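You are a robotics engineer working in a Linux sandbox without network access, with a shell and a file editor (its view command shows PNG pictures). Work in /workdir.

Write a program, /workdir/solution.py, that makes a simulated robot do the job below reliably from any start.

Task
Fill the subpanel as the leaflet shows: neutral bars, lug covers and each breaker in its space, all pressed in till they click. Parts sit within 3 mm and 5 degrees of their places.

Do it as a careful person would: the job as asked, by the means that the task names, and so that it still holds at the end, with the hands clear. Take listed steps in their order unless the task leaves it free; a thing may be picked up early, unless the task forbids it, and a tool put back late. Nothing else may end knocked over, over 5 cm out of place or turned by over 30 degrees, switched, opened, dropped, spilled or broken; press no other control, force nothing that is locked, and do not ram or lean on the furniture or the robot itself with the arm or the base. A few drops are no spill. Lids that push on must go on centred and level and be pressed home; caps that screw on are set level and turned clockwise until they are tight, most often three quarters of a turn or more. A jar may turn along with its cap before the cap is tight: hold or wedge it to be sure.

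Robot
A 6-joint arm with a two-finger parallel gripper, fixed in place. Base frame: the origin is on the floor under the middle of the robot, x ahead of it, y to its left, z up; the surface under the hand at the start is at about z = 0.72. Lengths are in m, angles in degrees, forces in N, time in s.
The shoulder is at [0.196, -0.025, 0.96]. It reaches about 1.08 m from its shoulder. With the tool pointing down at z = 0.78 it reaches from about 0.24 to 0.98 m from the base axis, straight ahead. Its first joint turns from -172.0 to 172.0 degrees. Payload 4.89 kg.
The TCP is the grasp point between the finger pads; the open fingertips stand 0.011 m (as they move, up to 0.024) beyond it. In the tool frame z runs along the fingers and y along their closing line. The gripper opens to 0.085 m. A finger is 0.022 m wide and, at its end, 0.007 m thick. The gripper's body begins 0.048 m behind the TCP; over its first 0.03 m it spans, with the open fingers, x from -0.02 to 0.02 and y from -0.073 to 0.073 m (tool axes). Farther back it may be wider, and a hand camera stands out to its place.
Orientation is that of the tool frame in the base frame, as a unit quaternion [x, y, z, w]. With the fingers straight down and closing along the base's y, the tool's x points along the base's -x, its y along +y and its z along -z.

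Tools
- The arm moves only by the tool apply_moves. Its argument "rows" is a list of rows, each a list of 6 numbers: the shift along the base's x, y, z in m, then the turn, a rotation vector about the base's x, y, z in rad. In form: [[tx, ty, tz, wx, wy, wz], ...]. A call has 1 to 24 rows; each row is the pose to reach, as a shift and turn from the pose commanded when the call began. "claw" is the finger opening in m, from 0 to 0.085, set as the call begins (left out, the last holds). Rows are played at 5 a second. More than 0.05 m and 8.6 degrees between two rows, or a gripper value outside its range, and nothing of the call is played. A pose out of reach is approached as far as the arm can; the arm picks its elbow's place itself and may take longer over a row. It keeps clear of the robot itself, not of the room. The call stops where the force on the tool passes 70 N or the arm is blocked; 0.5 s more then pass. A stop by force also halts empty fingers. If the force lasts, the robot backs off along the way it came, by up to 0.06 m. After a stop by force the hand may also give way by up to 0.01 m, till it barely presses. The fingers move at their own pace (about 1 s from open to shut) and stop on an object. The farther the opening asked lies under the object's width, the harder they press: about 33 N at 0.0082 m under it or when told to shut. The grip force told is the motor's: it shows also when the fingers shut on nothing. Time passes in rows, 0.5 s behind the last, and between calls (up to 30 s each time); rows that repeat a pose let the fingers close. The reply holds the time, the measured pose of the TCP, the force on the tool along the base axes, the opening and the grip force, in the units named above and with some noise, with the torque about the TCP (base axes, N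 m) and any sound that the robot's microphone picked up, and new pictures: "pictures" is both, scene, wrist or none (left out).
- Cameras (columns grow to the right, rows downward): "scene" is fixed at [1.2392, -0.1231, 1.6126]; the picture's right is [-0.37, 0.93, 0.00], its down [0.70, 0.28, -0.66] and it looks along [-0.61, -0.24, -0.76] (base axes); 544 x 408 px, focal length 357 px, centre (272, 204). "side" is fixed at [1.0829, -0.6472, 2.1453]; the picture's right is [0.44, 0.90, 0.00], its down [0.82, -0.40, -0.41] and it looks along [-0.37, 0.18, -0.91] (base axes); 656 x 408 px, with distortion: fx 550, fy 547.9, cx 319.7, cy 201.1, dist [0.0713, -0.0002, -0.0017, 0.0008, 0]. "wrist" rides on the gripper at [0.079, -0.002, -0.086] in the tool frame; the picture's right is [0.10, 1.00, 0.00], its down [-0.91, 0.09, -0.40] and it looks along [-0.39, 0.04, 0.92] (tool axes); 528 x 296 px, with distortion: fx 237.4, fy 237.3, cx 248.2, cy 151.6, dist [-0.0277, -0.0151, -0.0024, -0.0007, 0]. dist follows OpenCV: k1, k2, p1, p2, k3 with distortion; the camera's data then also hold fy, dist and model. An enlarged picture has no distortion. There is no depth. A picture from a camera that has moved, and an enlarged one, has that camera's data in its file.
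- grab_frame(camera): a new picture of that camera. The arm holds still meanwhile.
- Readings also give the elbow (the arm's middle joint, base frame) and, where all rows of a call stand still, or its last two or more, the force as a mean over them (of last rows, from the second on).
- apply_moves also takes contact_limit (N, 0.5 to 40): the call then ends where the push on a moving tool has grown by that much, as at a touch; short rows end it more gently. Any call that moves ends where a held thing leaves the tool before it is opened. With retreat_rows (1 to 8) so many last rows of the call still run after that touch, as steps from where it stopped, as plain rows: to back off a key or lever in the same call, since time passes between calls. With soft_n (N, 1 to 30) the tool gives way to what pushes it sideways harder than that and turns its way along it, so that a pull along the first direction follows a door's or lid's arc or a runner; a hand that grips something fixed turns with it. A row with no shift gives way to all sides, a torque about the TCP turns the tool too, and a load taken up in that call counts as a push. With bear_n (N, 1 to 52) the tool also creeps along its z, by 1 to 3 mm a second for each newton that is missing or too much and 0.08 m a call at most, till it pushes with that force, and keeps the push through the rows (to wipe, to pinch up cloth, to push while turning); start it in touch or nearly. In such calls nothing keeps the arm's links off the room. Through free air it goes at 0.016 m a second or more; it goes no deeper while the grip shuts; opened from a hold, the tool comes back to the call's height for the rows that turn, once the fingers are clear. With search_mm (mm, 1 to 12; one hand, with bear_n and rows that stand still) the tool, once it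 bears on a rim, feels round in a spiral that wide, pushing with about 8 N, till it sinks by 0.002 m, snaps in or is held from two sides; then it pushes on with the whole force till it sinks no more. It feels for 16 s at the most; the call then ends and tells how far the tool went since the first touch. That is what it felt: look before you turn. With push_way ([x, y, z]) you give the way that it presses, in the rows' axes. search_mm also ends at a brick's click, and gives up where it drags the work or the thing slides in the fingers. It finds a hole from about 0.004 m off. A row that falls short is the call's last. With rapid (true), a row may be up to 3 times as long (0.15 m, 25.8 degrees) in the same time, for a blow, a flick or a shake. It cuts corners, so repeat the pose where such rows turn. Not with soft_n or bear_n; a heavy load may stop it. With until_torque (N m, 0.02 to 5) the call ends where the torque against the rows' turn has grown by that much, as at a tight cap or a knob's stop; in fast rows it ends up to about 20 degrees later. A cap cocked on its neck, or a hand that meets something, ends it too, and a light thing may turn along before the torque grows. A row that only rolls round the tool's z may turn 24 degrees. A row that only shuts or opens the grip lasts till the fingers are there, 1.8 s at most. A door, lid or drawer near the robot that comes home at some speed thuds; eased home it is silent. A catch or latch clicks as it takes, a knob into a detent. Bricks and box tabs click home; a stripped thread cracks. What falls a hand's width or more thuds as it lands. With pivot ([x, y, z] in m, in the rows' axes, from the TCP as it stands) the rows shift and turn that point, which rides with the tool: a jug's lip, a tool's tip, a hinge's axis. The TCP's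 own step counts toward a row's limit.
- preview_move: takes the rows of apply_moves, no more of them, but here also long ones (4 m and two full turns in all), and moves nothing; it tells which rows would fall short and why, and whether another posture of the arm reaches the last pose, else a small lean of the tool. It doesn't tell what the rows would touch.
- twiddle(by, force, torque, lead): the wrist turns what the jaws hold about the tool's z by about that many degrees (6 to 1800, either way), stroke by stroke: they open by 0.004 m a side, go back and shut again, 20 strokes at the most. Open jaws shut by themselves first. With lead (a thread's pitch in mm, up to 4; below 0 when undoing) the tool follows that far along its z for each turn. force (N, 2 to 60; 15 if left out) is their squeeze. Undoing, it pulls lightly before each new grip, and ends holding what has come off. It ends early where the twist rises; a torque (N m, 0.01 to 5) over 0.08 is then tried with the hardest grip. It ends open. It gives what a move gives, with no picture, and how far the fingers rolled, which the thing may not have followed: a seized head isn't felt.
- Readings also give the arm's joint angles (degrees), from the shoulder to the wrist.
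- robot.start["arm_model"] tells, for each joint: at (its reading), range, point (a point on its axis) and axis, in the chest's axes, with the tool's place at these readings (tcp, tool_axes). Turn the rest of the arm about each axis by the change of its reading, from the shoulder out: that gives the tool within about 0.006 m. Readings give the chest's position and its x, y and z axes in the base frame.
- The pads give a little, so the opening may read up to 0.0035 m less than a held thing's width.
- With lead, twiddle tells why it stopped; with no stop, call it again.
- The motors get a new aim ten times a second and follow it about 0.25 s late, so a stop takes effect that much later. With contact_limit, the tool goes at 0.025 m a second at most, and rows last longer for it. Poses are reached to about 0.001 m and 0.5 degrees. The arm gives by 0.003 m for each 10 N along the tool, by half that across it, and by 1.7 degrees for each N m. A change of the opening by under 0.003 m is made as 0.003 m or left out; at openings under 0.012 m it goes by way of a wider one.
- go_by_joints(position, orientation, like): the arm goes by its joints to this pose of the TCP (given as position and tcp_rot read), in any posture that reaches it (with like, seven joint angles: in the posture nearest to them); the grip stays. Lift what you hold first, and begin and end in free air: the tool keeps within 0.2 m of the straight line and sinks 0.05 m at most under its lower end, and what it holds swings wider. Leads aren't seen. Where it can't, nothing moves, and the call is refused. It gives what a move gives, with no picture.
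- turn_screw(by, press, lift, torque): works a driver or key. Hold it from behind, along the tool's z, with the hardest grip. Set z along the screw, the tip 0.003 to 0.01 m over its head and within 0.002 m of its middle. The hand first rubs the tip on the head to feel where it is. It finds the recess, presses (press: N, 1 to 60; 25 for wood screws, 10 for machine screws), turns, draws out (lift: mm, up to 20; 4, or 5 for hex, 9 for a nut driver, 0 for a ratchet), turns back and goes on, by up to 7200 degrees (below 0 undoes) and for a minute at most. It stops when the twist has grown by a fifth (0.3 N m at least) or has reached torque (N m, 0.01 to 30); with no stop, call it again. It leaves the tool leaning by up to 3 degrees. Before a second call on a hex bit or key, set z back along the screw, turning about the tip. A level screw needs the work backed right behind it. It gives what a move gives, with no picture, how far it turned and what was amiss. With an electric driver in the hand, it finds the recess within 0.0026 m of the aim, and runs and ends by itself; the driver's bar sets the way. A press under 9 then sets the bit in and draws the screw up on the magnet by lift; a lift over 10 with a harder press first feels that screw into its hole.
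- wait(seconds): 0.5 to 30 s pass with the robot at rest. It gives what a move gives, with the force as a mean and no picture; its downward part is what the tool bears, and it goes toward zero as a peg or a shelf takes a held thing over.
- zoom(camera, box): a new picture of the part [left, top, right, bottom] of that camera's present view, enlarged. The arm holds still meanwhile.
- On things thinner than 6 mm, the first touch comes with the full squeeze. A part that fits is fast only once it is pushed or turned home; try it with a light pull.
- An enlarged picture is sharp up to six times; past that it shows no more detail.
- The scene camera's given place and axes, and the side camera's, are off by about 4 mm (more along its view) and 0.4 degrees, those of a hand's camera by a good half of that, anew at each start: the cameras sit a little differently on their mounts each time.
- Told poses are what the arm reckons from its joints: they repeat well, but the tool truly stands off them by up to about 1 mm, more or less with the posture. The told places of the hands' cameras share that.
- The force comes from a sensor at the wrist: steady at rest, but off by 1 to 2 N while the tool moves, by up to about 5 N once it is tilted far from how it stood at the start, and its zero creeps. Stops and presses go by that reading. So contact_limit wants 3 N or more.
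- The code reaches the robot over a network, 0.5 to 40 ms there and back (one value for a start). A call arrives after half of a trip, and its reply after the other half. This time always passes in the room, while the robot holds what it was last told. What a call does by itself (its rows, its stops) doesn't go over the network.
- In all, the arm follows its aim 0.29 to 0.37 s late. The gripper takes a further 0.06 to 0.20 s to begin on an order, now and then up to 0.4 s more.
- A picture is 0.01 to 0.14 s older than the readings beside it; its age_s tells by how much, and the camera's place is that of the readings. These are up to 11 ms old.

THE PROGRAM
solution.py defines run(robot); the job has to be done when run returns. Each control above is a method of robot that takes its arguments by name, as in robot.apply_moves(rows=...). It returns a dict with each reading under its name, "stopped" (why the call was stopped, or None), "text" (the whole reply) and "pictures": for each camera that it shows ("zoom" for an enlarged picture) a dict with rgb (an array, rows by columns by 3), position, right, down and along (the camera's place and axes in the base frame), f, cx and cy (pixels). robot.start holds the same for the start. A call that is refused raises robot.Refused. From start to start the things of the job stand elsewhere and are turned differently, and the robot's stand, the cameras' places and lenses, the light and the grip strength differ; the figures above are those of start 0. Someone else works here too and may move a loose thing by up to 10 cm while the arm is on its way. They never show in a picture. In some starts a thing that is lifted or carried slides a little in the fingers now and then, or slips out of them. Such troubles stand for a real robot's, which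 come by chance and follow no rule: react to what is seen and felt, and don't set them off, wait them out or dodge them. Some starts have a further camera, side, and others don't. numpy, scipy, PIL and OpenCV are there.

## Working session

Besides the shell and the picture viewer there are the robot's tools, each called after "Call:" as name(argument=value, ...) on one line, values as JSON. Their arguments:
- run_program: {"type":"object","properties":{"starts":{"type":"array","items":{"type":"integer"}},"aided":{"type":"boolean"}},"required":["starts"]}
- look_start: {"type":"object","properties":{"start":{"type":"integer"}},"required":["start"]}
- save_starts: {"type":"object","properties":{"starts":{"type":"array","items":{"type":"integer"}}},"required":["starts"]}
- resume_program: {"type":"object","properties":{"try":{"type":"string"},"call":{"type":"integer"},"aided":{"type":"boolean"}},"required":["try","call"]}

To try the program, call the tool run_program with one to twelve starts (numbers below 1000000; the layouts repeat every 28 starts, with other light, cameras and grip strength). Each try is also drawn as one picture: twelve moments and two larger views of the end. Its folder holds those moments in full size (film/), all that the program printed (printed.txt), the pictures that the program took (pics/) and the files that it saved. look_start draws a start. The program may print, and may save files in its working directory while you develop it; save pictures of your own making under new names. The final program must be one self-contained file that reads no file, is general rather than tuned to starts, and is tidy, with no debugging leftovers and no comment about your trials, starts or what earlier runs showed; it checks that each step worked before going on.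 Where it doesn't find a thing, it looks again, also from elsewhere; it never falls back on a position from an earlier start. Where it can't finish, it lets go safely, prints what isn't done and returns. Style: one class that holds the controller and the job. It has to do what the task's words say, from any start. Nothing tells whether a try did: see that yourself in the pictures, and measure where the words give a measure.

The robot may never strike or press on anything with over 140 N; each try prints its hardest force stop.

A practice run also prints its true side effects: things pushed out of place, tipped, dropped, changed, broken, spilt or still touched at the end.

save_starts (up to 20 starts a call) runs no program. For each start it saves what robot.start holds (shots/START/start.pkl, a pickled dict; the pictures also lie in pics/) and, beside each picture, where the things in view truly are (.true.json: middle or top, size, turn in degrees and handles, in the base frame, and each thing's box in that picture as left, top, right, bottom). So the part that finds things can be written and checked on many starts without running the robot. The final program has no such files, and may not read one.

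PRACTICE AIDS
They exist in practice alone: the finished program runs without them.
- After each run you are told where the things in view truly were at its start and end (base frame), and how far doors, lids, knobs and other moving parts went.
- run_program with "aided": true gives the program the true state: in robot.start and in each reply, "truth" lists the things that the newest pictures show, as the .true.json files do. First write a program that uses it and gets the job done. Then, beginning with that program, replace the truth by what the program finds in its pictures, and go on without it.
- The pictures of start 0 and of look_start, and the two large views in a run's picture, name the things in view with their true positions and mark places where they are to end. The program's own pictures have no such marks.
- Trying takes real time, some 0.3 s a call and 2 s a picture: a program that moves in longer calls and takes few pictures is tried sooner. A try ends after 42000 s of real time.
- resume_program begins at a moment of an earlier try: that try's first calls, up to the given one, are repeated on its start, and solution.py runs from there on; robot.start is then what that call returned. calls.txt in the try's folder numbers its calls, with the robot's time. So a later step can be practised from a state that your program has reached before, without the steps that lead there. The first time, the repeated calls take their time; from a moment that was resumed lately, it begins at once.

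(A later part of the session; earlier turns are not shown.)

```bash
cd /workdir && cp -r dev /tmp/dev_027 && cp solution.py /tmp/solution_027.py && cat dev/1_geom.py dev/2_shapes.py dev/3_vision.py
```

```text
"""Fills the subpanel as its leaflet shows.

The panel and the parts are found by fitting box models to the edges and colours of several
pictures. A part that does not stand upright is turned up by setting it down and gripping it anew.
Each part is measured in the hand, lowered into its seat and pressed until it clicks.

Poses are 4 x 4 matrices in the base frame, in metres. The tables of measures are in millimetres.
"""
import contextlib
import itertools
import re
from types import SimpleNamespace as Record

import cv2
import numpy as np
from scipy.spatial.transform import Rotation

MM = 0.001
X, Y, Z = np.eye(3)


# ---------------------------------------------------------------- geometry

def frame(rotation=np.eye(3), place=np.zeros(3)):
    """One pose, or a stack of poses, from rotations and places."""
    rotation, place = np.asarray(rotation, float), np.asarray(place, float)
    pose = np.zeros(np.broadcast_shapes(rotation.shape[:-2], place.shape[:-1]) + (4, 4))
    pose[..., :3, :3], pose[..., :3, 3], pose[..., 3, 3] = rotation, place, 1
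    return pose


def shift(place):
    return frame(place=place)


def spin(vector):
    """Rotation matrices from rotation vectors."""
    return Rotation.from_rotvec(vector).as_matrix()


def turn(axis, degrees):
    return spin(np.multiply.outer(np.radians(degrees), axis))


def spin_of(rotation):
    return Rotation.from_matrix(rotation).as_rotvec()


def angle_between(a, b):
    """The angle in degrees between the orientations of two poses."""
    trace = np.sum(a[..., :3, :3] * b[..., :3, :3], axis=(-1, -2))
    return np.degrees(np.arccos(np.clip((trace - 1) / 2, -1, 1)))


def length(vectors):
    return np.linalg.norm(vectors, axis=-1)


def unit(vectors):
    return vectors / np.maximum(length(vectors), 1e-12)[..., None]


def inverse(pose):
    return np.linalg.inv(pose)


def apply(pose, points):
    """Points carried by a pose; a stack of poses gives a stack of point sets."""
    points = np.asarray(points, float)
    if points.ndim == 1:
        return pose[..., :3, :3] @ points + pose[..., :3, 3]
    return points @ np.swapaxes(pose[..., :3, :3], -1, -2) + pose[..., None, :3, 3]


def swing(a, b):
    """The least rotation that takes the direction a to the direction b."""
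    axis = np.cross(a, b)
    return spin(unit(axis) * np.arctan2(length(axis), a @ b))


def nudged(pose, step, pivot):
    """The pose after a shift step[:3] and a turn step[3:] about the pivot."""
    rotation = spin(step[..., 3:6])
    return frame(rotation, pivot + step[..., :3] - rotation @ pivot) @ pose


def motion(a, b):
    """The shift and turn that lead from one pose to another, or to each of a stack."""
    return np.concatenate([b[..., :3, 3] - a[:3, 3], spin_of(b[..., :3, :3] @ a[:3, :3].T)], -1)


def corners(box):
    """The eight corners of a box given as rows of (low, high)."""
    return np.array(list(itertools.product(*box)))


def inside(points, boxes):
    points = points[:, None]
    return ((points > boxes[:, :, 0]) & (points < boxes[:, :, 1])).all(2).any(1)


def lies_over(point, box):
    """Whether a point lies within the first two rows of a box."""
    return all(low < at < high for at, (low, high) in zip(point[:2], box))


def hidden(points, eye, boxes, skin=0.4 * MM):
    """Which of the points have one of the boxes between them and the eye."""
    boxes = boxes[(np.diff(boxes)[..., 0] > 2 * skin).all(1)]
    ray = eye - points
    ray = 1 / np.where(abs(ray) < 1e-9, 1e-9, ray)
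    enter, leave = 0.0, 1.0
    for axis in range(3):
        a = (boxes[:, axis, 0] + skin - points[:, axis, None]) * ray[:, axis, None]
        b = (boxes[:, axis, 1] - skin - points[:, axis, None]) * ray[:, axis, None]
        enter, leave = np.maximum(enter, np.minimum(a, b)), np.minimum(leave, np.maximum(a, b))
    return (enter < leave).any(1)


# ---------------------------------------------------------------- shapes
# The panel's frame lies on the board under its middle: x along the row of spaces, y to the leaflet.

PITCH, SPACES, HOLE_PITCH = 25.4, 14, 10.5
PAN_TOP, BOARD_THICKNESS = 22.0, 15.0
BOARD_HEIGHT = 0.735  # roughly, in metres: a first guess for the cameras
LUGS = ((-140, 88, 39), (-65, 88, 39))
HOLDERS = ((-90, -92, 44), (90, -92, 44))
ENTRIES = {"bar": 5.6, "cover": 18.8, "breaker": 12.0}  # how far over its seat a part meets its guides
POLES = {"red": 1, "blue": 1, "white": 1, "orange": 2, "green": 2}


def block(x, y, half_x, half_y, low, high, colour=None):
    return ((x - half_x, x + half_x), (y - half_y, y + half_y), (low, high)), colour


def panel_design():
    blocks = [block(0, 0, 210.4, 128.2, 0, 4, "steel"), block(0, 0, 183.3, 44, 4, PAN_TOP, "black"),
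              block(0, -51, 183.3, 7, 4, PAN_TOP, "black"),
              block(105, 89.1, 65.2, 23.2, 4, 4.2, "white"),
              block(0, -51.15, 178.1, 6.25, PAN_TOP, PAN_TOP + 0.15, "white")]
    for side in (-1, 1):
        blocks += [block(side * 209.1, 0, 1.3, 128.2, 4, 68.6, "steel"),
                   block(0, side * 126.9, 210.4, 1.3, 4, 68.6, "steel"),
                   block(side * 180.65, 0, 2.65, 44, PAN_TOP, 32.2, "black"),
                   block(0, side * 41.35, 183.3, 2.65, PAN_TOP, 32.2, "black")]
        for x, y, z in HOLDERS:
            blocks += [block(x + side * 52.3, y, 2.2, 10.7, z, 49.6, "black"),
                       block(x, y + side * 8.45, 54.5, 2.25, z, 49.6, "black")]
    blocks += [block(x, y, 54.5, 10.7, 4, z, "black") for x, y, z in HOLDERS]
    blocks += [block(x, y, 17.6, 17.6, 4, 38.8, "black") for x, y, _ in LUGS]
    blocks += [block(x, y, 10.1, 10.1, 38.8, 55.3, "steel") for x, y, _ in LUGS]
    blocks += [block((k - 6.5) * PITCH, 23.1, 1.4, 9.8, PAN_TOP, 34, "brass") for k in range(SPACES)]
    return blocks, [((x, y, 57.8), Z, 4.25, "black") for x, y, _ in LUGS]


def board_design():
    """The board under the panel, with its corner brackets and the cleats beside the parts' slots."""
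    blocks = [block(0, 0, 450, 170, -BOARD_THICKNESS, 0)]
    slots = [(283, 0, 28.5), (355.5, 0, 15.5), (414.5, 0, 15.5)] + [(x, -112, 15.5) for x in (271, 330, 389.5)]
    for side, edge in itertools.product((-1, 1), repeat=2):
        blocks += [block(side * 217, edge * 111, 6, 30, 0, 13), block(side * 193, edge * 135, 30, 6, 0, 13)]
        blocks += [block(side * x + edge * half, y, 2, 20, 0, 5.5) for x, y, half in slots]
        blocks += [block(side * x, 105 + edge * 9, 5, 2, 0, 5.5) for x in (265, 345)]
    return np.array([box for box, _ in blocks], float)


def leaflet_design():
    """The sheet, from the middle of its lower edge, and the frames that are printed on it."""
    frames = [block(x, y, 50.25, 65.75, 0, 0.15, "white") for x in np.arange(-1.5, 2) * 100.5 for y in (70.5, 202)]
    return [block(0, 148.5, 210, 148.5, -5, 0, "white")] + frames, []


def breaker_design(colour):
    poles, case = POLES[colour], "white" if colour == "white" else "black"
    half = poles * PITCH / 2 - 0.3
    blocks = [block(0, 0, half, 38, 0, 41.6, case), block(0, 0, half, 22, 41.6, 57.3, case),
              block(0, -4, half - 5.9, 3.6, 57.3, 67, "black" if colour == "white" else colour),
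              block(0, 0, half, 22, 57.3, 57.5, colour)]
    dots = [(((k - (poles - 1) / 2) * PITCH, -30, 43.4), Z, 3.6, "brass") for k in range(poles)]
    if colour == "white":
        dots.append(((0, 12.5, 58.2), Z, 3.3, "yellow"))
    return blocks, dots


def bar_design():
    along = HOLE_PITCH * np.arange(-4, 5)
    holes = [((x, side * 6.05, 11), side * Y, 2.1, "black") for x in along for side in (-1, 1)]
    return [block(0, 0, 50, 6, 0, 18, "steel")], holes + [((x, 0, 19.6), Z, 2.7, "brass") for x in along]


def cover_design():
    walls = [block(side * 12, 0, 1.5, 13.5, 0, 19, "yellow") for side in (-1, 1)]
    walls += [block(0, side * 12, 13.5, 1.5, 0, 19, "yellow") for side in (-1, 1)]
    return walls + [block(0, 0, 13.5, 13.5, 19, 23, "yellow")], []


def spaced(low, high, step):
    count = max(1, round((high - low) / step))
    return low + (np.arange(count) + 0.5) * (high - low) / count


def creases(boxes, step):
    """Points and directions along the edges of a body made of boxes; a thin box is a print on it."""
    points, ways = [], []
    solids = boxes[(np.diff(boxes)[..., 0] > 1).all(1)]
    for box, axis in itertools.product(boxes, range(3)):
        thin = box[2, 1] - box[2, 0] < 1
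        if thin and axis == 2:
            continue
        spans = [box[0], box[1], box[2, 1:] if thin else box[2]]
        spans[axis] = spaced(*box[axis], step)
        line = np.array(list(itertools.product(*spans)))
        a, b = np.delete(np.eye(3), axis, 0) * 0.5
        filled = sum(inside(line + i * a + j * b, solids).astype(int) for i in (-1, 1) for j in (-1, 1))
        line = line[filled == 2 if thin else filled % 2 == 1]
        points.append(line)
        ways.append(np.tile(np.eye(3)[axis], (len(line), 1)))
    return np.vstack(points), np.vstack(ways)


def faces(boxes, colours, step):
    """Points on the outer faces of a body made of boxes, with their normals and colours."""
    points, normals, paints = [], [], []
    for (box, colour), axis, side in itertools.product(zip(boxes, colours), range(3), (0, 1)):
        if box[2, 1] - box[2, 0] < 1 and (axis, side) != (2, 1):
            continue
        spans = [spaced(*span, step) for span in box]
        spans[axis] = box[axis, side:side + 1]
        normal = np.eye(3)[axis] * (2 * side - 1)
        grid = np.array(list(itertools.product(*spans)))
        grid = grid[~inside(grid + 0.1 * normal, boxes)]
        points += list(grid)
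        normals += [normal] * len(grid)
        paints += [colour] * len(grid)
    return np.array(points), np.array(normals), np.array(paints)


def make_shape(kind, scale):
    """The model of a thing: its boxes, points on its edges and coloured points on its faces."""
    designs = {"panel": panel_design, "leaflet": leaflet_design, "bar": bar_design, "cover": cover_design}
    blocks, dots = designs[kind]() if kind in designs else breaker_design(kind)
    step = {"panel": 6.0, "leaflet": 12.0, "bar": 2.5, "cover": 2.0}.get(kind, 3.0)
    boxes = np.array([box for box, _ in blocks], float)
    edges, ways = creases(boxes, step)
    if kind == "cover" or kind in POLES:
        top = boxes[-1:] if kind == "cover" else boxes[1:2]
        seam, along = creases(top, step)
        keep = (seam[:, 2] == top[0, 2, 0]) & ((along[:, 1] == 1) | (kind == "cover"))
        edges, ways = np.vstack([edges, seam[keep]]), np.vstack([ways, along[keep]])
    skin, normals, paints = faces(boxes, [colour for _, colour in blocks], 2 * step)
    for centre, normal, radius, colour in dots:
        spokes = turn(normal, np.arange(0, 360, 60)) @ X
        edges, ways = np.vstack([edges, centre + radius * spokes]), np.vstack([ways, np.cross(normal, spokes)])
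        bare = length(skin - centre) > radius + 1.2
        skin, normals = np.vstack([skin[bare], centre]), np.vstack([normals[bare], normal])
        paints = np.append(paints[bare], colour)
    size = scale * MM
    bounds = size * np.stack([boxes[:, :, 0].min(0), boxes[:, :, 1].max(0)], 1)
    return Record(kind=kind, size=size, boxes=boxes * size, bounds=bounds, centre=bounds.mean(1), step=step * size,
                  edges=edges * size, ways=ways, skin=skin * size, normals=normals, paints=paints,
                  main_paints=sorted({blocks[0][1], blocks[-1][1]}))


# ---------------------------------------------------------------- pictures

def make_view(picture, camera=None):
    """A picture without distortion, with its camera's pose and the maps that the fitting uses."""
    rgb = np.asarray(picture["rgb"], np.float32)
    axes = np.array([picture["right"], picture["down"], picture["along"]]).T
    return Record(log=np.log(cv2.GaussianBlur(rgb, (0, 0), 0.7) + 25),
                  pose=frame(spin(spin_of(axes)), picture["position"]), camera=camera, f=picture["f"],
                  centre=np.array([picture["cx"], picture["cy"]]) - 0.5,
                  extent=np.array(rgb.shape[1::-1]), blinds=[], fields={}, fresh=np.ones(rgb.shape[:2], np.float32))


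def project(view, points):
    local = (points - view.pose[:3, 3]) @ view.pose[:3, :3]
    return view.centre + view.f * local[..., :2] / np.maximum(local[..., 2:], 0.01)


def in_picture(view, pixels, border=3):
    return ((pixels > border) & (pixels < view.extent - 1 - border)).all(-1)


def pixels_per_metre(view, point):
    return view.f / max((point - view.pose[:3, 3]) @ view.pose[:3, 2], 0.05)


def sample(image, pixels):
    grid = np.asarray(pixels, np.float32).reshape(-1, pixels.shape[-2], 2)
    values = cv2.remap(image, grid, None, cv2.INTER_LINEAR, borderMode=cv2.BORDER_REPLICATE)
    return values.reshape(pixels.shape[:-1] + image.shape[2:])


def plane_grid(pose, xs, ys, height=0.0):
    """The points of a grid on a plane of the pose, by rows of y."""
    x, y = np.meshgrid(xs, ys)
    return apply(pose, np.stack([x, y, np.full_like(x, height)], -1))


def in_sight(view, points, others=(), border=3):
    """Which points lie in the picture, with neither the hand nor another body in front of them."""
    seen, eye = in_picture(view, project(view, points), border), view.pose[:3, 3]
    if not seen.any():
        return seen
    middle = points[seen].mean(0)
    reach, ray = length(points[seen] - middle).max(), eye - middle
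    for pose, boxes in itertools.chain(view.blinds, others):
        offsets = apply(pose, boxes.mean(2)) - middle
        along = np.clip(offsets @ ray / (ray @ ray), 0, 1)
        near = length(offsets - along[:, None] * ray) < reach + length(np.diff(boxes)[..., 0]) / 2
        if near.any():
            back = inverse(pose)
            seen[seen] = ~hidden(apply(back, points[seen]), apply(back, eye), boxes[near])
    return seen


def seen_edges(view, shape, pose, others=()):
    eye = apply(inverse(pose), view.pose[:3, 3])
    seen = in_sight(view, apply(pose, shape.edges), others)
    seen &= abs(np.sum(unit(eye - shape.edges) * shape.ways, 1)) < 0.96
    seen[seen] = ~hidden(shape.edges[seen], eye, shape.boxes, 0.15 * MM)
    return np.flatnonzero(seen)


def seen_skin(view, shape, pose, others=()):
    eye = apply(inverse(pose), view.pose[:3, 3])
    seen = np.sum(unit(eye - shape.skin) * shape.normals, 1) > 0.25
    seen[seen] = in_sight(view, apply(pose, shape.skin[seen]), others)
    seen[seen] = ~hidden(shape.skin[seen], eye, shape.boxes, 0.15 * MM)
    return np.flatnonzero(seen)


def edge_pixels(view, shape, pose, chosen):
    """The chosen edge points in the base frame and in the picture, and the edges' normals there."""
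    points = apply(pose, shape.edges[chosen])
    pixels = project(view, points)
    along = unit(project(view, points + MM * shape.ways[chosen] @ pose[:3, :3].T) - pixels)
    return points, pixels, along[:, ::-1] * [1, -1]


def nearest_edges(view, pixels, normals, reach):
    """How far along each normal the likeliest edge lies, in pixels, and how clear it is (0 to 1)."""
    steps = np.arange(-reach - 1.5, reach + 1.6, 0.5)
    line = pixels[:, None] + steps[:, None] * normals[:, None]
    aside = (normals[:, ::-1] * [1.5, -1.5])[:, None]
    profile = (sample(view.log, line - aside) + sample(view.log, line) + sample(view.log, line + aside)) / 3
    slope = length(profile[:, 2:] - profile[:, :-2])
    before, at, after, steps = slope[:, :-2], slope[:, 1:-1], slope[:, 2:], steps[2:-2]
    merit = ((at >= before) & (at > after)) * np.sqrt(np.minimum(at, 0.2)) * np.exp(-(steps / reach) ** 2)
    best = np.arange(len(pixels)), merit.argmax(1)
    bend = np.minimum(before[best] - 2 * at[best] + after[best], -1e-6)
    offsets = steps[best[1]] + np.clip(0.25 * (before[best] - after[best]) / bend, -0.5, 0.5)
    return offsets, (merit[best] > 0) * np.clip((at[best] - 0.02) / 0.08, 0, 1)


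def strike_edges(mask, view, thing, others):
    """Clears a mask of the picture along the edges of a thing."""
    chosen = seen_edges(view, thing.shape, thing.pose, others)
    points, stretch = thing.shape.edges[chosen], 0.6 * thing.shape.step * thing.shape.ways[chosen]
    strokes = project(view, apply(thing.pose, np.stack([points - stretch, points + stretch], 1)))
    width = 3 + 1.5 * MM * min(pixels_per_metre(view, thing.pose[:3, 3]), view.f / 0.15)
    cv2.polylines(mask, list(np.rint(strokes).astype(np.int32)), False, 0, int(width))


def edge_field(image):
    """The edges of a picture as vectors at twice their normals' angle; a clear edge has length 1."""
    sharp = image - cv2.GaussianBlur(image, (0, 0), 3)
    gx, gy = (cv2.Sobel(sharp, cv2.CV_32F, *order) / 8 for order in ((1, 0), (0, 1)))
    xx, yy, xy = (cv2.transform(product, np.ones((1, 3))) for product in (gx * gx, gy * gy, gx * gy))
    power = xx + yy
    return np.dstack([xx - yy, 2 * xy]) / (cv2.dilate(power, np.ones((5, 5))) + 0.03 ** 2)[..., None]


def doubled(normals):
    return np.stack([normals[..., 0] ** 2 - normals[..., 1] ** 2, 2 * normals[..., 0] * normals[..., 1]], -1)


def splat(spots, values, half, blur):
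    """A square stencil that holds the values at the spots, which are given in cells from its middle."""
    bins = [np.arange(-half, half + 2) - 0.5] * 2
    stencil = np.histogram2d(spots[:, 1], spots[:, 0], bins, weights=values)[0]
    return cv2.GaussianBlur(stencil.astype(np.float32), (0, 0), blur)


def find_panel(view, shape, near, reach):
    """The best match of the panel's shades and edges around a point of the board: merit and pose."""
    cell, half = 4 * MM, 70
    xs, ys = (np.arange(-reach - half * cell, reach + half * cell, cell) + at for at in near[:2])
    middle, eye = near + PAN_TOP * shape.size * Z, view.pose[:3, 3]
    height, level = near[2], middle[2]
    pixels = project(view, plane_grid(np.eye(4), xs, ys, level))
    flat = sample(cv2.GaussianBlur(view.log, (0, 0), 0.35 * cell * pixels_per_metre(view, middle)), pixels)
    grey, field = flat[..., 2].copy(), edge_field(flat) * in_picture(view, pixels)[..., None]
    usable = in_picture(view, pixels[half:-half, half:-half], 20)
    shades = np.select([shape.paints == "white", shape.paints == "steel"], [1.0, 0.6], 0.0)
    best = (-1.0, None)
    for yaws in (np.arange(0, 360, 3.0), np.arange(-3, 3.1, 0.5)):
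        if best[1] is not None:
            middle, yaws = best[1][:3, 3], yaws + np.degrees(spin_of(best[1][:3, :3])[2])
        ray = eye - middle

        def cast(points):
            return (points[:, :2] - np.outer(points[:, 2], ray[:2] / ray[2])) / cell

        for rotation in turn(Z, yaws):
            pose, far = frame(rotation, (height - level) * Z), ray @ rotation
            facing = np.maximum(shape.normals @ unit(far), 0) * ~hidden(shape.skin, far, shape.boxes)
            weight, shade = (splat(cast(apply(pose, shape.skin)), w, half, 1.2) for w in (facing, facing * shades))
            match = cv2.matchTemplate(grey, shade / np.maximum(weight, 1e-6), cv2.TM_CCOEFF_NORMED,
                                      mask=(weight > 0.04).astype(np.float32))
            seen = ~hidden(shape.edges, far, shape.boxes)
            ways = -doubled(unit(cast(shape.ways[seen] @ rotation.T))) / seen.sum()
            lines = np.dstack([splat(cast(apply(pose, shape.edges[seen])), w, half, 0.8) for w in ways.T])
            match = np.clip(np.nan_to_num(match), 0, 1) * cv2.matchTemplate(field, lines, cv2.TM_CCORR) * usable
            row, column = np.unravel_index(match.argmax(), match.shape)
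            if match[row, column] > best[0]:
                best = match[row, column], frame(rotation, [xs[column + half], ys[row + half], height])
    return best


# ---------------------------------------------------------------- fitting

EDGE_DOUBT = 1.5 * MM


def blurred_field(view, blur):
    """The edge field, smoothed by about so many pixels."""
    level = int(np.clip(round(np.log2(blur)), 0, 4))
    if level not in view.fields:
        sigma = 2.0 ** level
        view.fields[level] = cv2.GaussianBlur(edge_field(view.log), (0, 0), sigma) * np.float32(1.4 * sigma)
    return view.fields[level]


def climb(merit, pose, pivot, spread, rounds, count=160):
    """Searches the poses around one for the highest merit, by drawing ever closer round the best."""
    random = np.random.default_rng(0)
    mean, cover = np.zeros(6), np.diag(np.square(spread) + 1e-12) if np.ndim(spread) == 1 else spread
    best = mean
    for _ in range(rounds):
        steps = mean + random.standard_normal((count, 6)) @ np.linalg.cholesky(cover).T
        steps[:2] = best, mean
        elite = steps[np.argsort(-merit(nudged(pose, steps, pivot)))[:count // 10]]
        cover = 0.25 * cover + 0.75 * (elite - mean).T @ (elite - mean) / len(elite)
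        best, mean = elite[0], elite.mean(0)
    return nudged(pose, best, pivot)


def edge_merit(shape, pose, views, blur, others=(), most=120):
    """A function that rates stacks of poses near this one by how well their edges show."""
    terms = []
    for view in views:
        chosen = seen_edges(view, shape, pose, others)
        if len(chosen) > 5:
            stride = 1 + len(chosen) // most
            points, _, normals = edge_pixels(view, shape, pose, chosen[::stride])
            field = blurred_field(view, blur * pixels_per_metre(view, points.mean(0)))
            terms.append((view, field, shape.edges[chosen[::stride]], doubled(normals), stride))
    total = max(1, sum(len(term[2]) * term[4] for term in terms))

    def merit(poses):
        rating = np.zeros(len(poses))
        for view, field, points, ways, weight in terms:
            match = np.sum(sample(field, project(view, apply(poses, points))) * ways, -1)
            rating += weight * np.minimum(match, 1).sum(-1)
        return rating / total
    return merit


def edge_equations(view, shape, pose, reach, others=()):
    """For each edge point in sight: where it is, which way and how far it should move, and a weight."""
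    chosen = seen_edges(view, shape, pose, others)
    if len(chosen) < 3:
        return np.zeros((0, 3)), np.zeros((0, 3)), np.zeros(0), np.zeros(0)
    points, pixels, normals = edge_pixels(view, shape, pose, chosen)
    density = view.f / ((points - view.pose[:3, 3]) @ view.pose[:3, 2])
    span = max(2, round(reach * np.median(density)))
    offsets, clarity = nearest_edges(view, pixels, normals, span)
    ways = np.column_stack([normals, -np.sum(normals * (pixels - view.centre), 1) / view.f]) @ view.pose[:3, :3].T
    weights = clarity / (1 + (offsets / (0.3 * span)) ** 2) / (1 + (1.5 / MM / density) ** 2)
    return points, ways, offsets / density, weights


def refine(shape, pose, views, reaches, others=(), freedom=np.eye(6), expected=None):
    """Draws a pose onto the edges in the pictures; freedom's columns are the motions allowed.

    With an expected pose, their lengths tell how far from it the thing is likely to be.
    """
    middle = shift(shape.centre)
    for reach in reaches:
        pivot = apply(pose, shape.centre)
        points, ways, gaps, weights = map(np.concatenate, zip(*(
            edge_equations(view, shape, pose, reach * MM, others) for view in views)))
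        rows = np.hstack([ways, np.cross(points - pivot, ways)]) @ freedom
        normal = rows.T * weights @ rows + freedom.T @ np.diag([0.3] * 3 + [0.3 * 0.02 ** 2] * 3) @ freedom
        right = rows.T @ (weights * gaps)
        if expected is not None:
            normal += EDGE_DOUBT ** 2 * np.eye(len(right))
            right += EDGE_DOUBT ** 2 * np.linalg.pinv(freedom) @ motion(pose @ middle, expected @ middle)
        pose = nudged(pose, freedom @ np.linalg.solve(normal, right), pivot)
    return pose


def edge_support(shape, pose, views, others=()):
    """The share of the edges in sight that the pictures show in their place, and their number.

    Where a picture's edges are known to belong to something else, they count neither way.
    """
    found = []
    for view in views:
        chosen = seen_edges(view, shape, pose, others)
        if len(chosen) >= 3:
            points, pixels, normals = edge_pixels(view, shape, pose, chosen)
            slack = np.hypot(0.8, 0.6 * MM * pixels_per_metre(view, points.mean(0)))
            offsets, clarity = nearest_edges(view, pixels, normals, max(2, round(1.5 * slack)))
            field = sample(blurred_field(view, 1), pixels + offsets[:, None] * normals)
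            aligned = np.sum(unit(field) * doubled(normals), 1) > 0.7
            shown = aligned * np.minimum(2 * clarity, 1) * np.exp(-(offsets / slack) ** 4)
            found.append(shown[sample(view.fresh, pixels) > 0.5])
    found = np.concatenate(found) if found else np.zeros(0)
    return found.sum() / max(len(found), 1), len(found)


def adjust(pose, scale, views, reaches, mount, height=None):
    """Fits the panel's pose and scale, and the camera's error on its mount, to pictures of the panel.

    height is the panel's height where that is known by touch.
    """
    doubt = np.array([0.02, 0.02, 0.02 if height is None else 1e-6, 0.1, 0.05] + [0.0015] * 3 + [0.0025] * 3)
    for reach in reaches:
        shape, normal, right = make_shape("panel", scale), np.diag((2 * MM / doubt) ** 2), np.zeros(11)
        right[2] = 0 if height is None else normal[2, 2] * (height - pose[2, 3])
        right[5:] = -normal[5:, 5:] @ np.r_[mount[:3, 3], spin_of(mount[:3, :3])]
        for view in views:
            points, ways, gaps, weights = edge_equations(view, shape, pose, reach * MM)
            arms, axes = points - pose[:3, 3], view.pose[:3, :3]
            rows = np.column_stack([ways, np.cross(arms, ways)[:, 2], np.sum(arms * ways, 1),
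                                    -ways @ axes, -np.cross(points - view.pose[:3, 3], ways) @ axes])
            normal, right = normal + rows.T * weights @ rows, right + rows.T @ (weights * gaps)
        step = np.linalg.solve(normal, right)
        pose, scale = nudged(pose, np.r_[step[:3], 0, 0, step[3]], pose[:3, 3]), scale * (1 + step[4])
        change = frame(spin(step[8:]), step[5:8])
        mount = mount @ change
        for view in views:
            view.pose = view.pose @ change
    return pose, scale, mount
```

```bash
cd /workdir && cat dev/4_parts.py dev/rec.py
```

```text
# ---------------------------------------------------------------- colours and parts
# A tint is (red less green, blue less green, brightness) in logarithms, against the panel's grey floor.

TINTS = {"black": ((0.04, -0.025, -0.32), (0.035, 0.042, 0.35)),
         "white": ((0.02, -0.05, 0.68), (0.045, 0.055, 0.28)),
         "yellow": ((0.1, -0.88, 0.35), (0.1, 0.28, 0.4)),
         "orange": ((0.55, -0.6, 0.15), (0.15, 0.3, 0.35)),
         "red": ((0.8, -0.03, -0.05), (0.24, 0.25, 0.35)),
         "blue": ((-0.22, 0.37, 0.0), (0.14, 0.12, 0.35)),
         "green": ((-0.52, -0.47, -0.1), (0.2, 0.2, 0.4))}
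SHADED_TINT = ((0.15, -0.14, -0.5), (0.06, 0.07, 0.4))
GROUND_SPREAD = (0.035, 0.05, 0.35)
FULL_SCALE = np.log(245 + 25)
LEVEL = np.eye(6)[:, [0, 1, 2, 5]]  # the motions that keep a thing level
FLAT = np.eye(6)[:, [0, 1, 5]]  # and those that also keep it at its height


def tints_of(log):
    return log @ np.float32([[1, 0, 1 / 3], [-1, -1, 1 / 3], [0, 1, 1 / 3]])


def median_tint(views, points, others):
    sights = [(view, points[in_sight(view, points, others)]) for view in views]
    return np.median(np.vstack([tints_of(sample(view.log, project(view, seen)))
                                for view, seen in sights if len(seen)]), 0)


def make_palette(grey, **grounds):
    """The tints of the paints and the grounds in this light, each with its spread."""
    palette = {name: (grey + tint, spread) for name, (tint, spread) in dict(TINTS, shade=SHADED_TINT).items()}
    return palette | {name: (tint, GROUND_SPREAD) for name, tint in grounds.items()}


def paint_shares(log, palette):
    """For each paint, how likely it is that the pixels show it; a colour at full scale may truly be brighter."""
    odds, clipped = {}, (log > FULL_SCALE).any(-1)
    tints, glaring = tints_of(log), log[clipped]
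    for name, (tint, spread) in palette.items():
        steps = np.float32([tint[0], 0, tint[1]])
        due = (glaring - steps).max(1, keepdims=True) + steps
        tints[clipped] = tints_of(np.where(glaring > FULL_SCALE, np.minimum(due, glaring + 0.3), glaring))
        distance = np.square((tints - np.float32(tint)) / np.float32(spread)) @ np.ones(3, np.float32)
        odds[name] = (1 + distance / 8) ** -5.5 * np.float32((2 if name in TINTS else 1) / np.prod(spread))
    total = sum(odds.values())
    shares = {name: odd / total for name, odd in odds.items()}
    white, black, reddish = shares["white"], shares["black"], shares["red"] + shares["orange"]
    return dict(shares, steel=white + 0.55 * black, brass=1 - white - black, red=reddish, orange=reddish)


def paint_agreement(shape, pose, views, palette, others):
    """For each paint of a part that is in sight, how well the pictures show it in its place."""
    telling = (shape.normals @ pose[2, :3] > 0.6) | np.isin(shape.paints, list(TINTS)[2:])
    paints, pixels = [np.zeros(0, str)], [np.zeros((0, 3), np.float32)]
    for view in views:
        chosen = seen_skin(view, shape, pose, others)
        chosen = chosen[telling[chosen]]
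        if len(chosen):
            paints.append(shape.paints[chosen])
            pixels.append(sample(view.log, project(view, apply(pose, shape.skin[chosen]))))
    paints, shares = np.concatenate(paints), paint_shares(np.vstack(pixels), palette)
    return {paint: shares[paint][paints == paint].mean() for paint in np.unique(paints)}


def sighting(shape, pose, views, palette, others):
    """Rates the guess that a part lies at a pose: merit ranks guesses, sure and plain grade them."""
    support, count = edge_support(shape, pose, views, others)
    agreement = paint_agreement(shape, pose, views, palette, others)
    main = min((share for paint, share in agreement.items() if paint in shape.main_paints), default=0)
    merit = (support - 0.3) * count * shape.step * (0.3 + main + np.mean([main, *agreement.values()]))
    return Record(shape=shape, pose=pose, merit=merit, support=support, paint=main, count=count, looked_twice=False,
                  sure=count > 25 and support > 0.42 and main > 0.12 and support + 0.3 * main > 0.66,
                  plain=support > 0.55 and support + 0.3 * main > 0.8)


def apart(shape, a, b):
    """How far a part's corners move at the most between two poses."""
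    return length(apply(a - b, corners(shape.bounds))).max()


def views_of(views, point):
    return [view for view in views
            if in_picture(view, project(view, point), -0.02 * pixels_per_metre(view, point))]


def levelled(shape, pose):
    """The nearest pose with a face of the part level."""
    axis = abs(pose[2, :3]).argmax()
    up = pose[:3, axis] * np.sign(pose[2, axis])
    top = apply(pose, shape.centre) + up * (shape.bounds[axis, 1] - shape.centre[axis])
    return nudged(pose, np.r_[0, 0, 0, spin_of(swing(up, Z))], top)


def twins(shape, pose):
    """The poses in which a part fills about the same room."""
    turns = {"bar": turn(X, [0, 90, 180, 270]),
             "cover": np.vstack([turn(X, [0, 90, 180, 270]), turn(Y, [90, 270])])}.get(shape.kind, turn(Z, [0, 180]))
    if shape.kind in POLES and pose[2, 2] < 0.9:
        turns = np.vstack([turns, turn(X, 180) @ turns])
    middle = shape.boxes[0].mean(1) if shape.kind in POLES else shape.centre
    return pose @ shift(middle) @ frame(turns) @ shift(-middle)


def draw_in(shape, pose, views, others, blurs, freedom=np.eye(6)):
    """Moves a rough pose to where the part's edges show best."""
    sizes = np.r_[1.0, 1.0, 1.5, np.array([2, 2, 1]) / length(shape.bounds[:, 1] - shape.centre)]
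    for blur in np.array(blurs) * MM:
        spread = freedom @ freedom.T * blur * sizes
        pose = climb(edge_merit(shape, pose, views, blur, others), pose, apply(pose, shape.centre),
                     spread @ spread.T + 1e-12 * np.eye(6), 5)
    return refine(shape, pose, views, (2, 1.5), others, freedom)


def holes_seen(shape, pose, view):
    """How many of a bar's holes and screws a picture shows in their places."""
    centres, normals, radii, _ = map(np.array, zip(*bar_design()[1]))
    spokes = unit(np.array([along * X + across * np.cross(normals, X) for along in (-1, 1) for across in (-1, 1)]))
    rings = centres + np.array([0.6 * radii, radii + 3.3])[:, None, :, None] * spokes
    within, around = sample(view.log, project(view, apply(pose, rings * shape.size)))[..., 2]
    facing = normals @ unit(apply(inverse(pose), view.pose[:3, 3])) > 0.3
    return facing @ np.clip((around.min(0) - np.median(within, 0)) / 0.1, 0, 1)


def fair_support(support, count, due):
    """The support of a pose, lessened if it has fewer edges in sight than are due."""
    return support * min(count / max(due, 1), 1) ** 0.5


def align_holes(shape, pose, views, others):
    """The pose, or for a bar, whose edges fit almost as well a few holes off, the best of those places."""
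    def rating(holes):
        seen = np.mean([holes_seen(shape, slid[holes], view) for view in views])
        return fair_support(*supports[holes], supports[0][1]) + 0.08 * seen - 0.025 * abs(holes) ** 0.5

    if shape.kind != "bar":
        return pose
    slid = {holes: pose @ shift(holes * HOLE_PITCH * shape.size * X) for holes in range(-3, 4)}
    supports = {holes: edge_support(shape, slid[holes], views, others) for holes in slid}
    return slid[max(slid, key=rating)]


def refit(shape, pose, views, palette, others, freedom):
    """The best sighting at a pose, or up to a finger's breadth from it by the first three motions allowed.

    The lengths of freedom's columns tell how far the part is likely to have moved.
    """
    ways = unit(freedom.T[:3]) * np.repeat([0.009, 0.2], 3)
    steps = np.array(list(itertools.product(np.linspace(-1, 1, 11), repeat=3)))
    poses = nudged(pose, steps @ ways, apply(pose, shape.centre))
    merits, starts = edge_merit(shape, pose, views, MM, others)(poses) - 0.02 * length(steps), [pose]
    for _ in range(3):
        starts.append(poses[merits.argmax()])
        merits[length(steps - steps[merits.argmax()]) < 0.5] = -1
    fits = [refine(shape, start, views, (2, 1.5, 1, 0.7, 0.7), others, freedom, pose) for start in starts]
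    _, due = edge_support(shape, fits[0], views, others)
    best = max(fits, key=lambda fit: (fair_support(*edge_support(shape, fit, views, others), due)
                                      - 8 * apart(shape, fit, pose)))
    return sighting(shape, align_holes(shape, best, views, others), views, palette, others)


def settle(shapes, pose, views, palette, others):
    """The best sighting near a pose, among shapes of one size and the ways round that they may lie."""
    shape, found = shapes[0], []
    for twin in twins(shape, pose):
        twin = align_holes(shape, refine(shape, twin, views, (3, 2, 1.5, 1, 1), others), views, others)
        free = sighting(shape, twin, views, palette, others)
        level = levelled(shape, free.pose)
        if angle_between(level, free.pose) < 28:
            level = refine(shape, level, views, (3, 2, 1.5, 1), others, LEVEL)
            level = sighting(shape, level, views, palette, others)
            level.merit *= 1.5 if shape.kind == "bar" else 1.15
            found.append(level)
        found.append(free)
    best = max(found, key=lambda each: each.merit)
    return max((sighting(shape, best.pose, views, palette, others) for shape in shapes), key=lambda each: each.merit)


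def unexplained_edges(view, known, bodies, density):
    """The smoothed edge field as complex numbers, without the edges of the things that are known."""
    mask = view.fresh.copy()
    for thing in known:
        strike_edges(mask, view, thing, bodies)
    sigma = 2 * MM * density
    field = cv2.GaussianBlur(edge_field(view.log) * mask[..., None], (0, 0), sigma) * np.float32(1.4 * sigma)
    field = field.view(np.complex64)[..., 0]
    return field / np.maximum(abs(field), 1)


def sweep(views, palette, base, axes, known, bodies):
    """The mean edges, as complex numbers in the base's axes, and paints that the views show in a grid."""
    points = np.stack([np.float32(plane_grid(base, axes[0], axes[1], z)) for z in axes[2]])
    coarse = points[2::4, 2::4, 2::4] + 8 * MM * Z
    owners = np.ix_(*(np.minimum(np.arange(fine) // 4, few - 1) for fine, few in zip(points.shape[:3], coarse.shape)))
    points = points.reshape(-1, 3)
    counts, edges = np.zeros(len(points), np.float32), np.zeros(len(points), np.complex64)
    paints = {name: np.zeros_like(counts) for name in [*TINTS, "steel"]}
    for view in views:
        seen = np.flatnonzero(in_sight(view, coarse.reshape(-1, 3), bodies, -25).reshape(coarse.shape[:3])[owners])
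        if not len(seen):
            continue
        middle = points[seen[::50]].mean(0)
        along = unit(project(view, middle + MM * base[:3, 0]) - project(view, middle)) @ [1, 1j]
        field = unexplained_edges(view, known, bodies, pixels_per_metre(view, middle))
        shares = paint_shares(view.log[::2, ::2], palette)
        for cells in np.array_split(seen, 1 + len(seen) // 50000):
            pixels = project(view, points[cells])
            within = in_picture(view, pixels)
            cells, (columns, rows) = cells[within], np.rint(pixels[within]).astype(int).T
            counts[cells] += 1
            edges[cells] += np.conj(field[rows, columns]) * np.complex64(along ** 2)
            for name, total in paints.items():
                total[cells] += shares[name][rows // 2, columns // 2]
    for total in (edges, *paints.values()):
        total /= np.maximum(counts, 1.5)
    return edges, paints


def height_map(bodies, base, xs, ys):
    """How high the bodies reach over each point of a grid."""
    heights = np.full((len(ys), len(xs)), -1, np.float32)
    hulls = [apply(inverse(base) @ pose, corners(box)) for pose, boxes in bodies for box in boxes]
    for hull in sorted(hulls, key=lambda points: points[:, 2].max()):
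        cells = np.rint((hull[:, :2] - [xs[0], ys[0]]) / (xs[1] - xs[0])).astype(np.int32)
        cv2.fillConvexPoly(heights, cv2.convexHull(cells), float(hull[:, 2].max()))
    return heights


def resting_turns(fallen):
    """Turns in which a part may rest: on a face or leaning a little, and after a fall on any level edge."""
    sides = np.stack([np.eye(3), turn(X, 90), turn(Y, 90), turn(X, 180)])
    slants = [turn(X, [20, 45, 70, 110, 135, 160]), turn(Y, [35, 55, 125, 145]), turn(X, [-50, -25, 25, 50]) @ sides[2]]
    return np.vstack([turn(Y, lean) @ sides for lean in (0, -14, 14)] + slants * fallen)


def guesses(shapes, views, palette, base, region, known, bodies, barred):
    """Rough poses at which parts of these shapes may rest in a region, the likeliest first."""
    cell = np.array([3, 3, 5]) * MM
    axes = [np.arange(low - 0.06, high + 0.06, step) for (low, high), step in zip(region, cell)]
    axes.append(np.arange(-0.04, 0.2, cell[2]))
    edges, paints = sweep(views, palette, base, axes, known, bodies[1:])
    heights, window = height_map(bodies, base, *axes[:2]), np.ones((17, 17))
    lowest, highest = np.maximum(cv2.erode(heights, window), -0.016), cv2.dilate(heights, window)
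    highest[highest > (0.012 if barred else 0.095)] = 0.012
    highest[:20] = highest[-20:] = highest[:, :20] = highest[:, -20:] = -1
    highest[height_map(barred, base, *axes[:2]) > 0] = -1
    strides, zs, found = np.array([1, len(axes[0]), heights.size]), axes[2][:, None, None], []
    for shape, rest in itertools.product(shapes, resting_turns(not barred)):
        up, halves = rest[2], shape.bounds[:, 1] - shape.centre
        half, level = 1 / abs(up / halves).max(), abs(up).max() > 0.99
        top = shape.centre + half * up
        lines = np.flatnonzero((abs(shape.ways @ up) < 0.75) & ((shape.edges - shape.centre) / halves @ up > 0.2)
                               & ~hidden(shape.edges, shape.centre + 10 * up, shape.boxes))
        spots = np.flatnonzero((shape.normals @ up > 0.6) & np.isin(shape.paints, shape.main_paints))
        lines, spots = lines[::1 + len(lines) // 70], spots[::1 + len(spots) // 30]
        hues = {paint: shape.skin[spots][shape.paints[spots] == paint] - top for paint in set(shape.paints[spots])}
        foot = zs - 2 * half
        resting = (foot > lowest - 4 * MM) & (foot < highest + 4 * MM) & (foot + half > heights - 5 * MM)
        cells = np.flatnonzero(resting & ((highest - lowest > 8 * MM) | level) & (zs < 0.165))
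        cells = cells[sum(paints[paint][cells] for paint in shape.main_paints) > 0.25]
        best, turns = np.zeros(len(cells)), np.zeros((len(cells), 3, 3))
        for rotation in turn(Z, np.arange(0, 360, 9)) @ rest:
            def cells_at(tops, points):
                return tops[:, None] + np.rint(points @ rotation.T / cell).astype(int) @ strides

            share = sum(paints[paint][cells_at(cells, points)].sum(1) for paint, points in hues.items()) / len(spots)
            some = np.flatnonzero(share > 0.35)
            ways = np.complex64(-(shape.ways[lines] @ rotation.T @ [1, -1j, 0]) ** 2)
            merit = share[some] * (edges[cells_at(cells[some], shape.edges[lines] - top)] @ ways).real / len(lines)
            better = merit > best[some]
            best[some[better]], turns[some[better]] = merit[better], rotation
        places = np.column_stack([axis[i] for axis, i in zip(axes, np.unravel_index(cells, resting.shape)[::-1])])
        for _ in range(8 if level else 2):
            if best.max(initial=0) > 0.1:
                index = best.argmax()
                pose = base @ frame(turns[index], places[index]) @ shift(-top)
                found.append(Record(shape=shape, pose=pose, merit=best[index]))
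                best[length((places - places[index])[:, :2]) < 0.025] = 0
    return sorted(found, key=lambda guess: -guess.merit)


def alike(shape, shapes):
    """The shape and the others of its size."""
    return [shape] + [other for other in shapes if other is not shape and np.allclose(other.bounds, shape.bounds)]


def overlap(thing, bodies):
    """The share of a thing's core that lies inside the bodies, if the thing may be a little higher than it seems."""
    core = apply(thing.pose, thing.shape.skin - 2.5 * MM * thing.shape.normals)
    points, within = np.vstack([core, core + 2 * MM * Z]), np.zeros(2 * len(core), bool)
    for pose, boxes in bodies:
        within |= inside(apply(inverse(pose), points), boxes)
    return within.reshape(2, -1).mean(1).min()


def rests(thing, bodies):
    """Whether the bodies touch a thing so that it would stay where it is."""
    points, centre = apply(thing.pose, thing.shape.edges), apply(thing.pose, thing.shape.centre)
    touching, doubt = np.zeros(len(points), bool), (9 if thing.plain else 5) * MM
    for pose, boxes in bodies:
        touching |= inside(apply(inverse(pose), points), boxes + [-doubt, doubt])
    if not touching.any() or points[touching, 2].min() > centre[2]:
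        return False
    hull = cv2.convexHull(np.float32((points[touching] - centre)[:, :2] / MM))
    return cv2.pointPolygonTest(hull, (0, 0), True) > -12


def find_parts(rough, shapes, views, palette, bodies):
    """The parts that the pictures bear out among rough guesses."""
    def taken(things):
        return [(thing.pose, thing.shape.bounds[None] if thing.shape.kind == "cover" else thing.shape.boxes)
                for thing in things]

    plain, doubtful = [], []
    for guess in rough:
        others, shape = bodies + taken(plain), guess.shape
        near = views_of(views, apply(guess.pose, shape.centre))
        if not near or overlap(guess, taken(plain)) > 0.2:
            continue
        level = angle_between(guess.pose, levelled(shape, guess.pose)) < 1
        for freedom in (LEVEL, np.eye(6)) if level else (np.eye(6),):
            first = sighting(shape, draw_in(shape, guess.pose, near, others, (3, 1.5), freedom), near, palette, others)
            if first.support > 0.3 and overlap(first, others) < 0.45:
                found = settle(alike(shape, shapes), first.pose, near, palette, others)
                if found.sure and overlap(found, others) < 0.1:
                    (plain if found.plain else doubtful).append(found)
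                    if found.plain:
                        break
    parts = []
    for found in sorted(plain + doubtful, key=lambda each: -each.merit):
        if overlap(found, taken(parts)) < 0.1:
            parts.append(found)
    return [part for part in parts if rests(part, bodies + taken(other for other in parts if other is not part))]


def read_spaces(sheet):
    """The colours of the spaces in the leaflet's drawing from above, given a square-on picture of it."""
    bright = sheet.mean(2)
    level = (np.percentile(bright, 15) + np.percentile(bright, 80)) / 2
    dark = cv2.morphologyEx(np.uint8(bright < level), cv2.MORPH_OPEN, np.ones((7, 7)))
    outlines = cv2.findContours(dark, cv2.RETR_EXTERNAL, cv2.CHAIN_APPROX_SIMPLE)[0]
    for outline in sorted(outlines, key=cv2.contourArea, reverse=True)[:3]:
        left, top, wide, high = cv2.boundingRect(outline)
        if abs(wide / high - 210.4 / 128.2) > 0.12 or cv2.contourArea(outline) < 0.9 * wide * high:
            continue

        def tint_at(xs, ys):
            spots = plane_grid(np.eye(4), xs, ys)[..., :2] * wide / 420.8 + [left + wide / 2, top + high / 2]
            return np.median(tints_of(sample(sheet, spots)).reshape(-1, 3), 0)

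        tints = np.array([tint_at((space - 6.5) * PITCH + np.arange(-6, 7, 2), np.r_[-16:-11, 4:16] * 1.0)
                          for space in range(SPACES)]) - tint_at(np.arange(-30.0, 25, 5), np.arange(65.0, 110, 5))
        names = [name for name in POLES if name != "white"]
        hues, known = tints[:, :2] @ [1, 1j], np.array([complex(*TINTS[name][0][:2]) for name in names])
        matches = max(((hues[:, None] * np.exp(1j * (cast - np.angle(known)))).real
                       for cast in np.radians(np.arange(-25, 26))), key=lambda match: match.max(1).sum())
        return [names[match.argmax()] if abs(hue) > 0.2 else "white" if tint[2] > 0.1 else None
                for match, hue, tint in zip(matches, hues, tints)]
    return [None]


def seats_for(colours):
    """The kinds and places of all parts in the order of the work, or None if the colours make no sense."""
    seats, space = [("bar", place) for place in HOLDERS] + [("cover", place) for place in LUGS], 0
    while space < SPACES:
        kind = colours[space]
        if kind is None or colours[space:space + POLES[kind]] != [kind] * POLES[kind]:
            return None
        seats.append((kind, ((space + (POLES[kind] - SPACES) / 2) * PITCH, 0, PAN_TOP)))
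        space += POLES[kind]
    return seats
# ======== dev recorder ========
import pickle as _pk, time as _time, traceback as _tb
np.set_printoptions(precision=2,suppress=True,linewidth=200)
_LOG=open('log.txt','w',buffering=1); _T0=_time.time(); _V=open('views.pkl','wb'); _N=[0,0]
_print=print
def note(*a): _print(f'[{_time.time()-_T0:.0f}s c{_N[0]} v{_N[1]}]',*a,file=_LOG)
class Rec:
    def __init__(s,r): s.r=r; s.start=r.start; s.Refused=r.Refused; s.spent=0; s.truth=None
    def __getattr__(s,n):
        def f(**k):
            t=_time.time(); _N[0]+=1
            r=getattr(s.r,n)(**k); s.spent+=_time.time()-t
            if r.get('truth') is not None: s.truth=r['truth']
            if n=='apply_moves':
                x=[l for l in r['text'].split('\n') if l.split(':')[0] not in('t','position','tcp_rot','force','mean force','moment','width','grip_force','joint angles','elbow','chest position','chest axes','stops so far','hardest press of base, trunk or arm so far',"joints allow a turn about the tool's z of")]
                x=[l[:110] for l in x if 'as was asked' not in l and l!='heard: snap']
                if x: note('   !',x,r['force'])
            return r
        return f
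_zoom=Job.zoom
def _z(self,camera,box):
    v=_zoom(self,camera,box); v.index=_N[1]; _N[1]+=1
    _pk.dump(dict(png=cv2.imencode('.png',v.rgb.astype(np.uint8))[1],told=v.pose@inverse(self.mounts[camera]),camera=camera,f=v.f,centre=v.centre,blinds=v.blinds,tool=self.tool,width=self.reading['width'],call=_N[0],tag=getattr(self,'tag',''),truth=self.robot.truth),_V); _V.flush()
    return v
Job.zoom=_z
def dump_state(j,name='state.pkl'):
    _pk.dump(dict(start=j.robot.start,**{k:v for k,v in vars(j).items() if k not in('robot','cameras','grips') and not callable(v)}),open(name,'wb'))
_make_view=make_view
def make_view(picture,camera=None):
    v=_make_view(picture,camera); v.rgb=np.asarray(picture['rgb'],np.float32); return v
```

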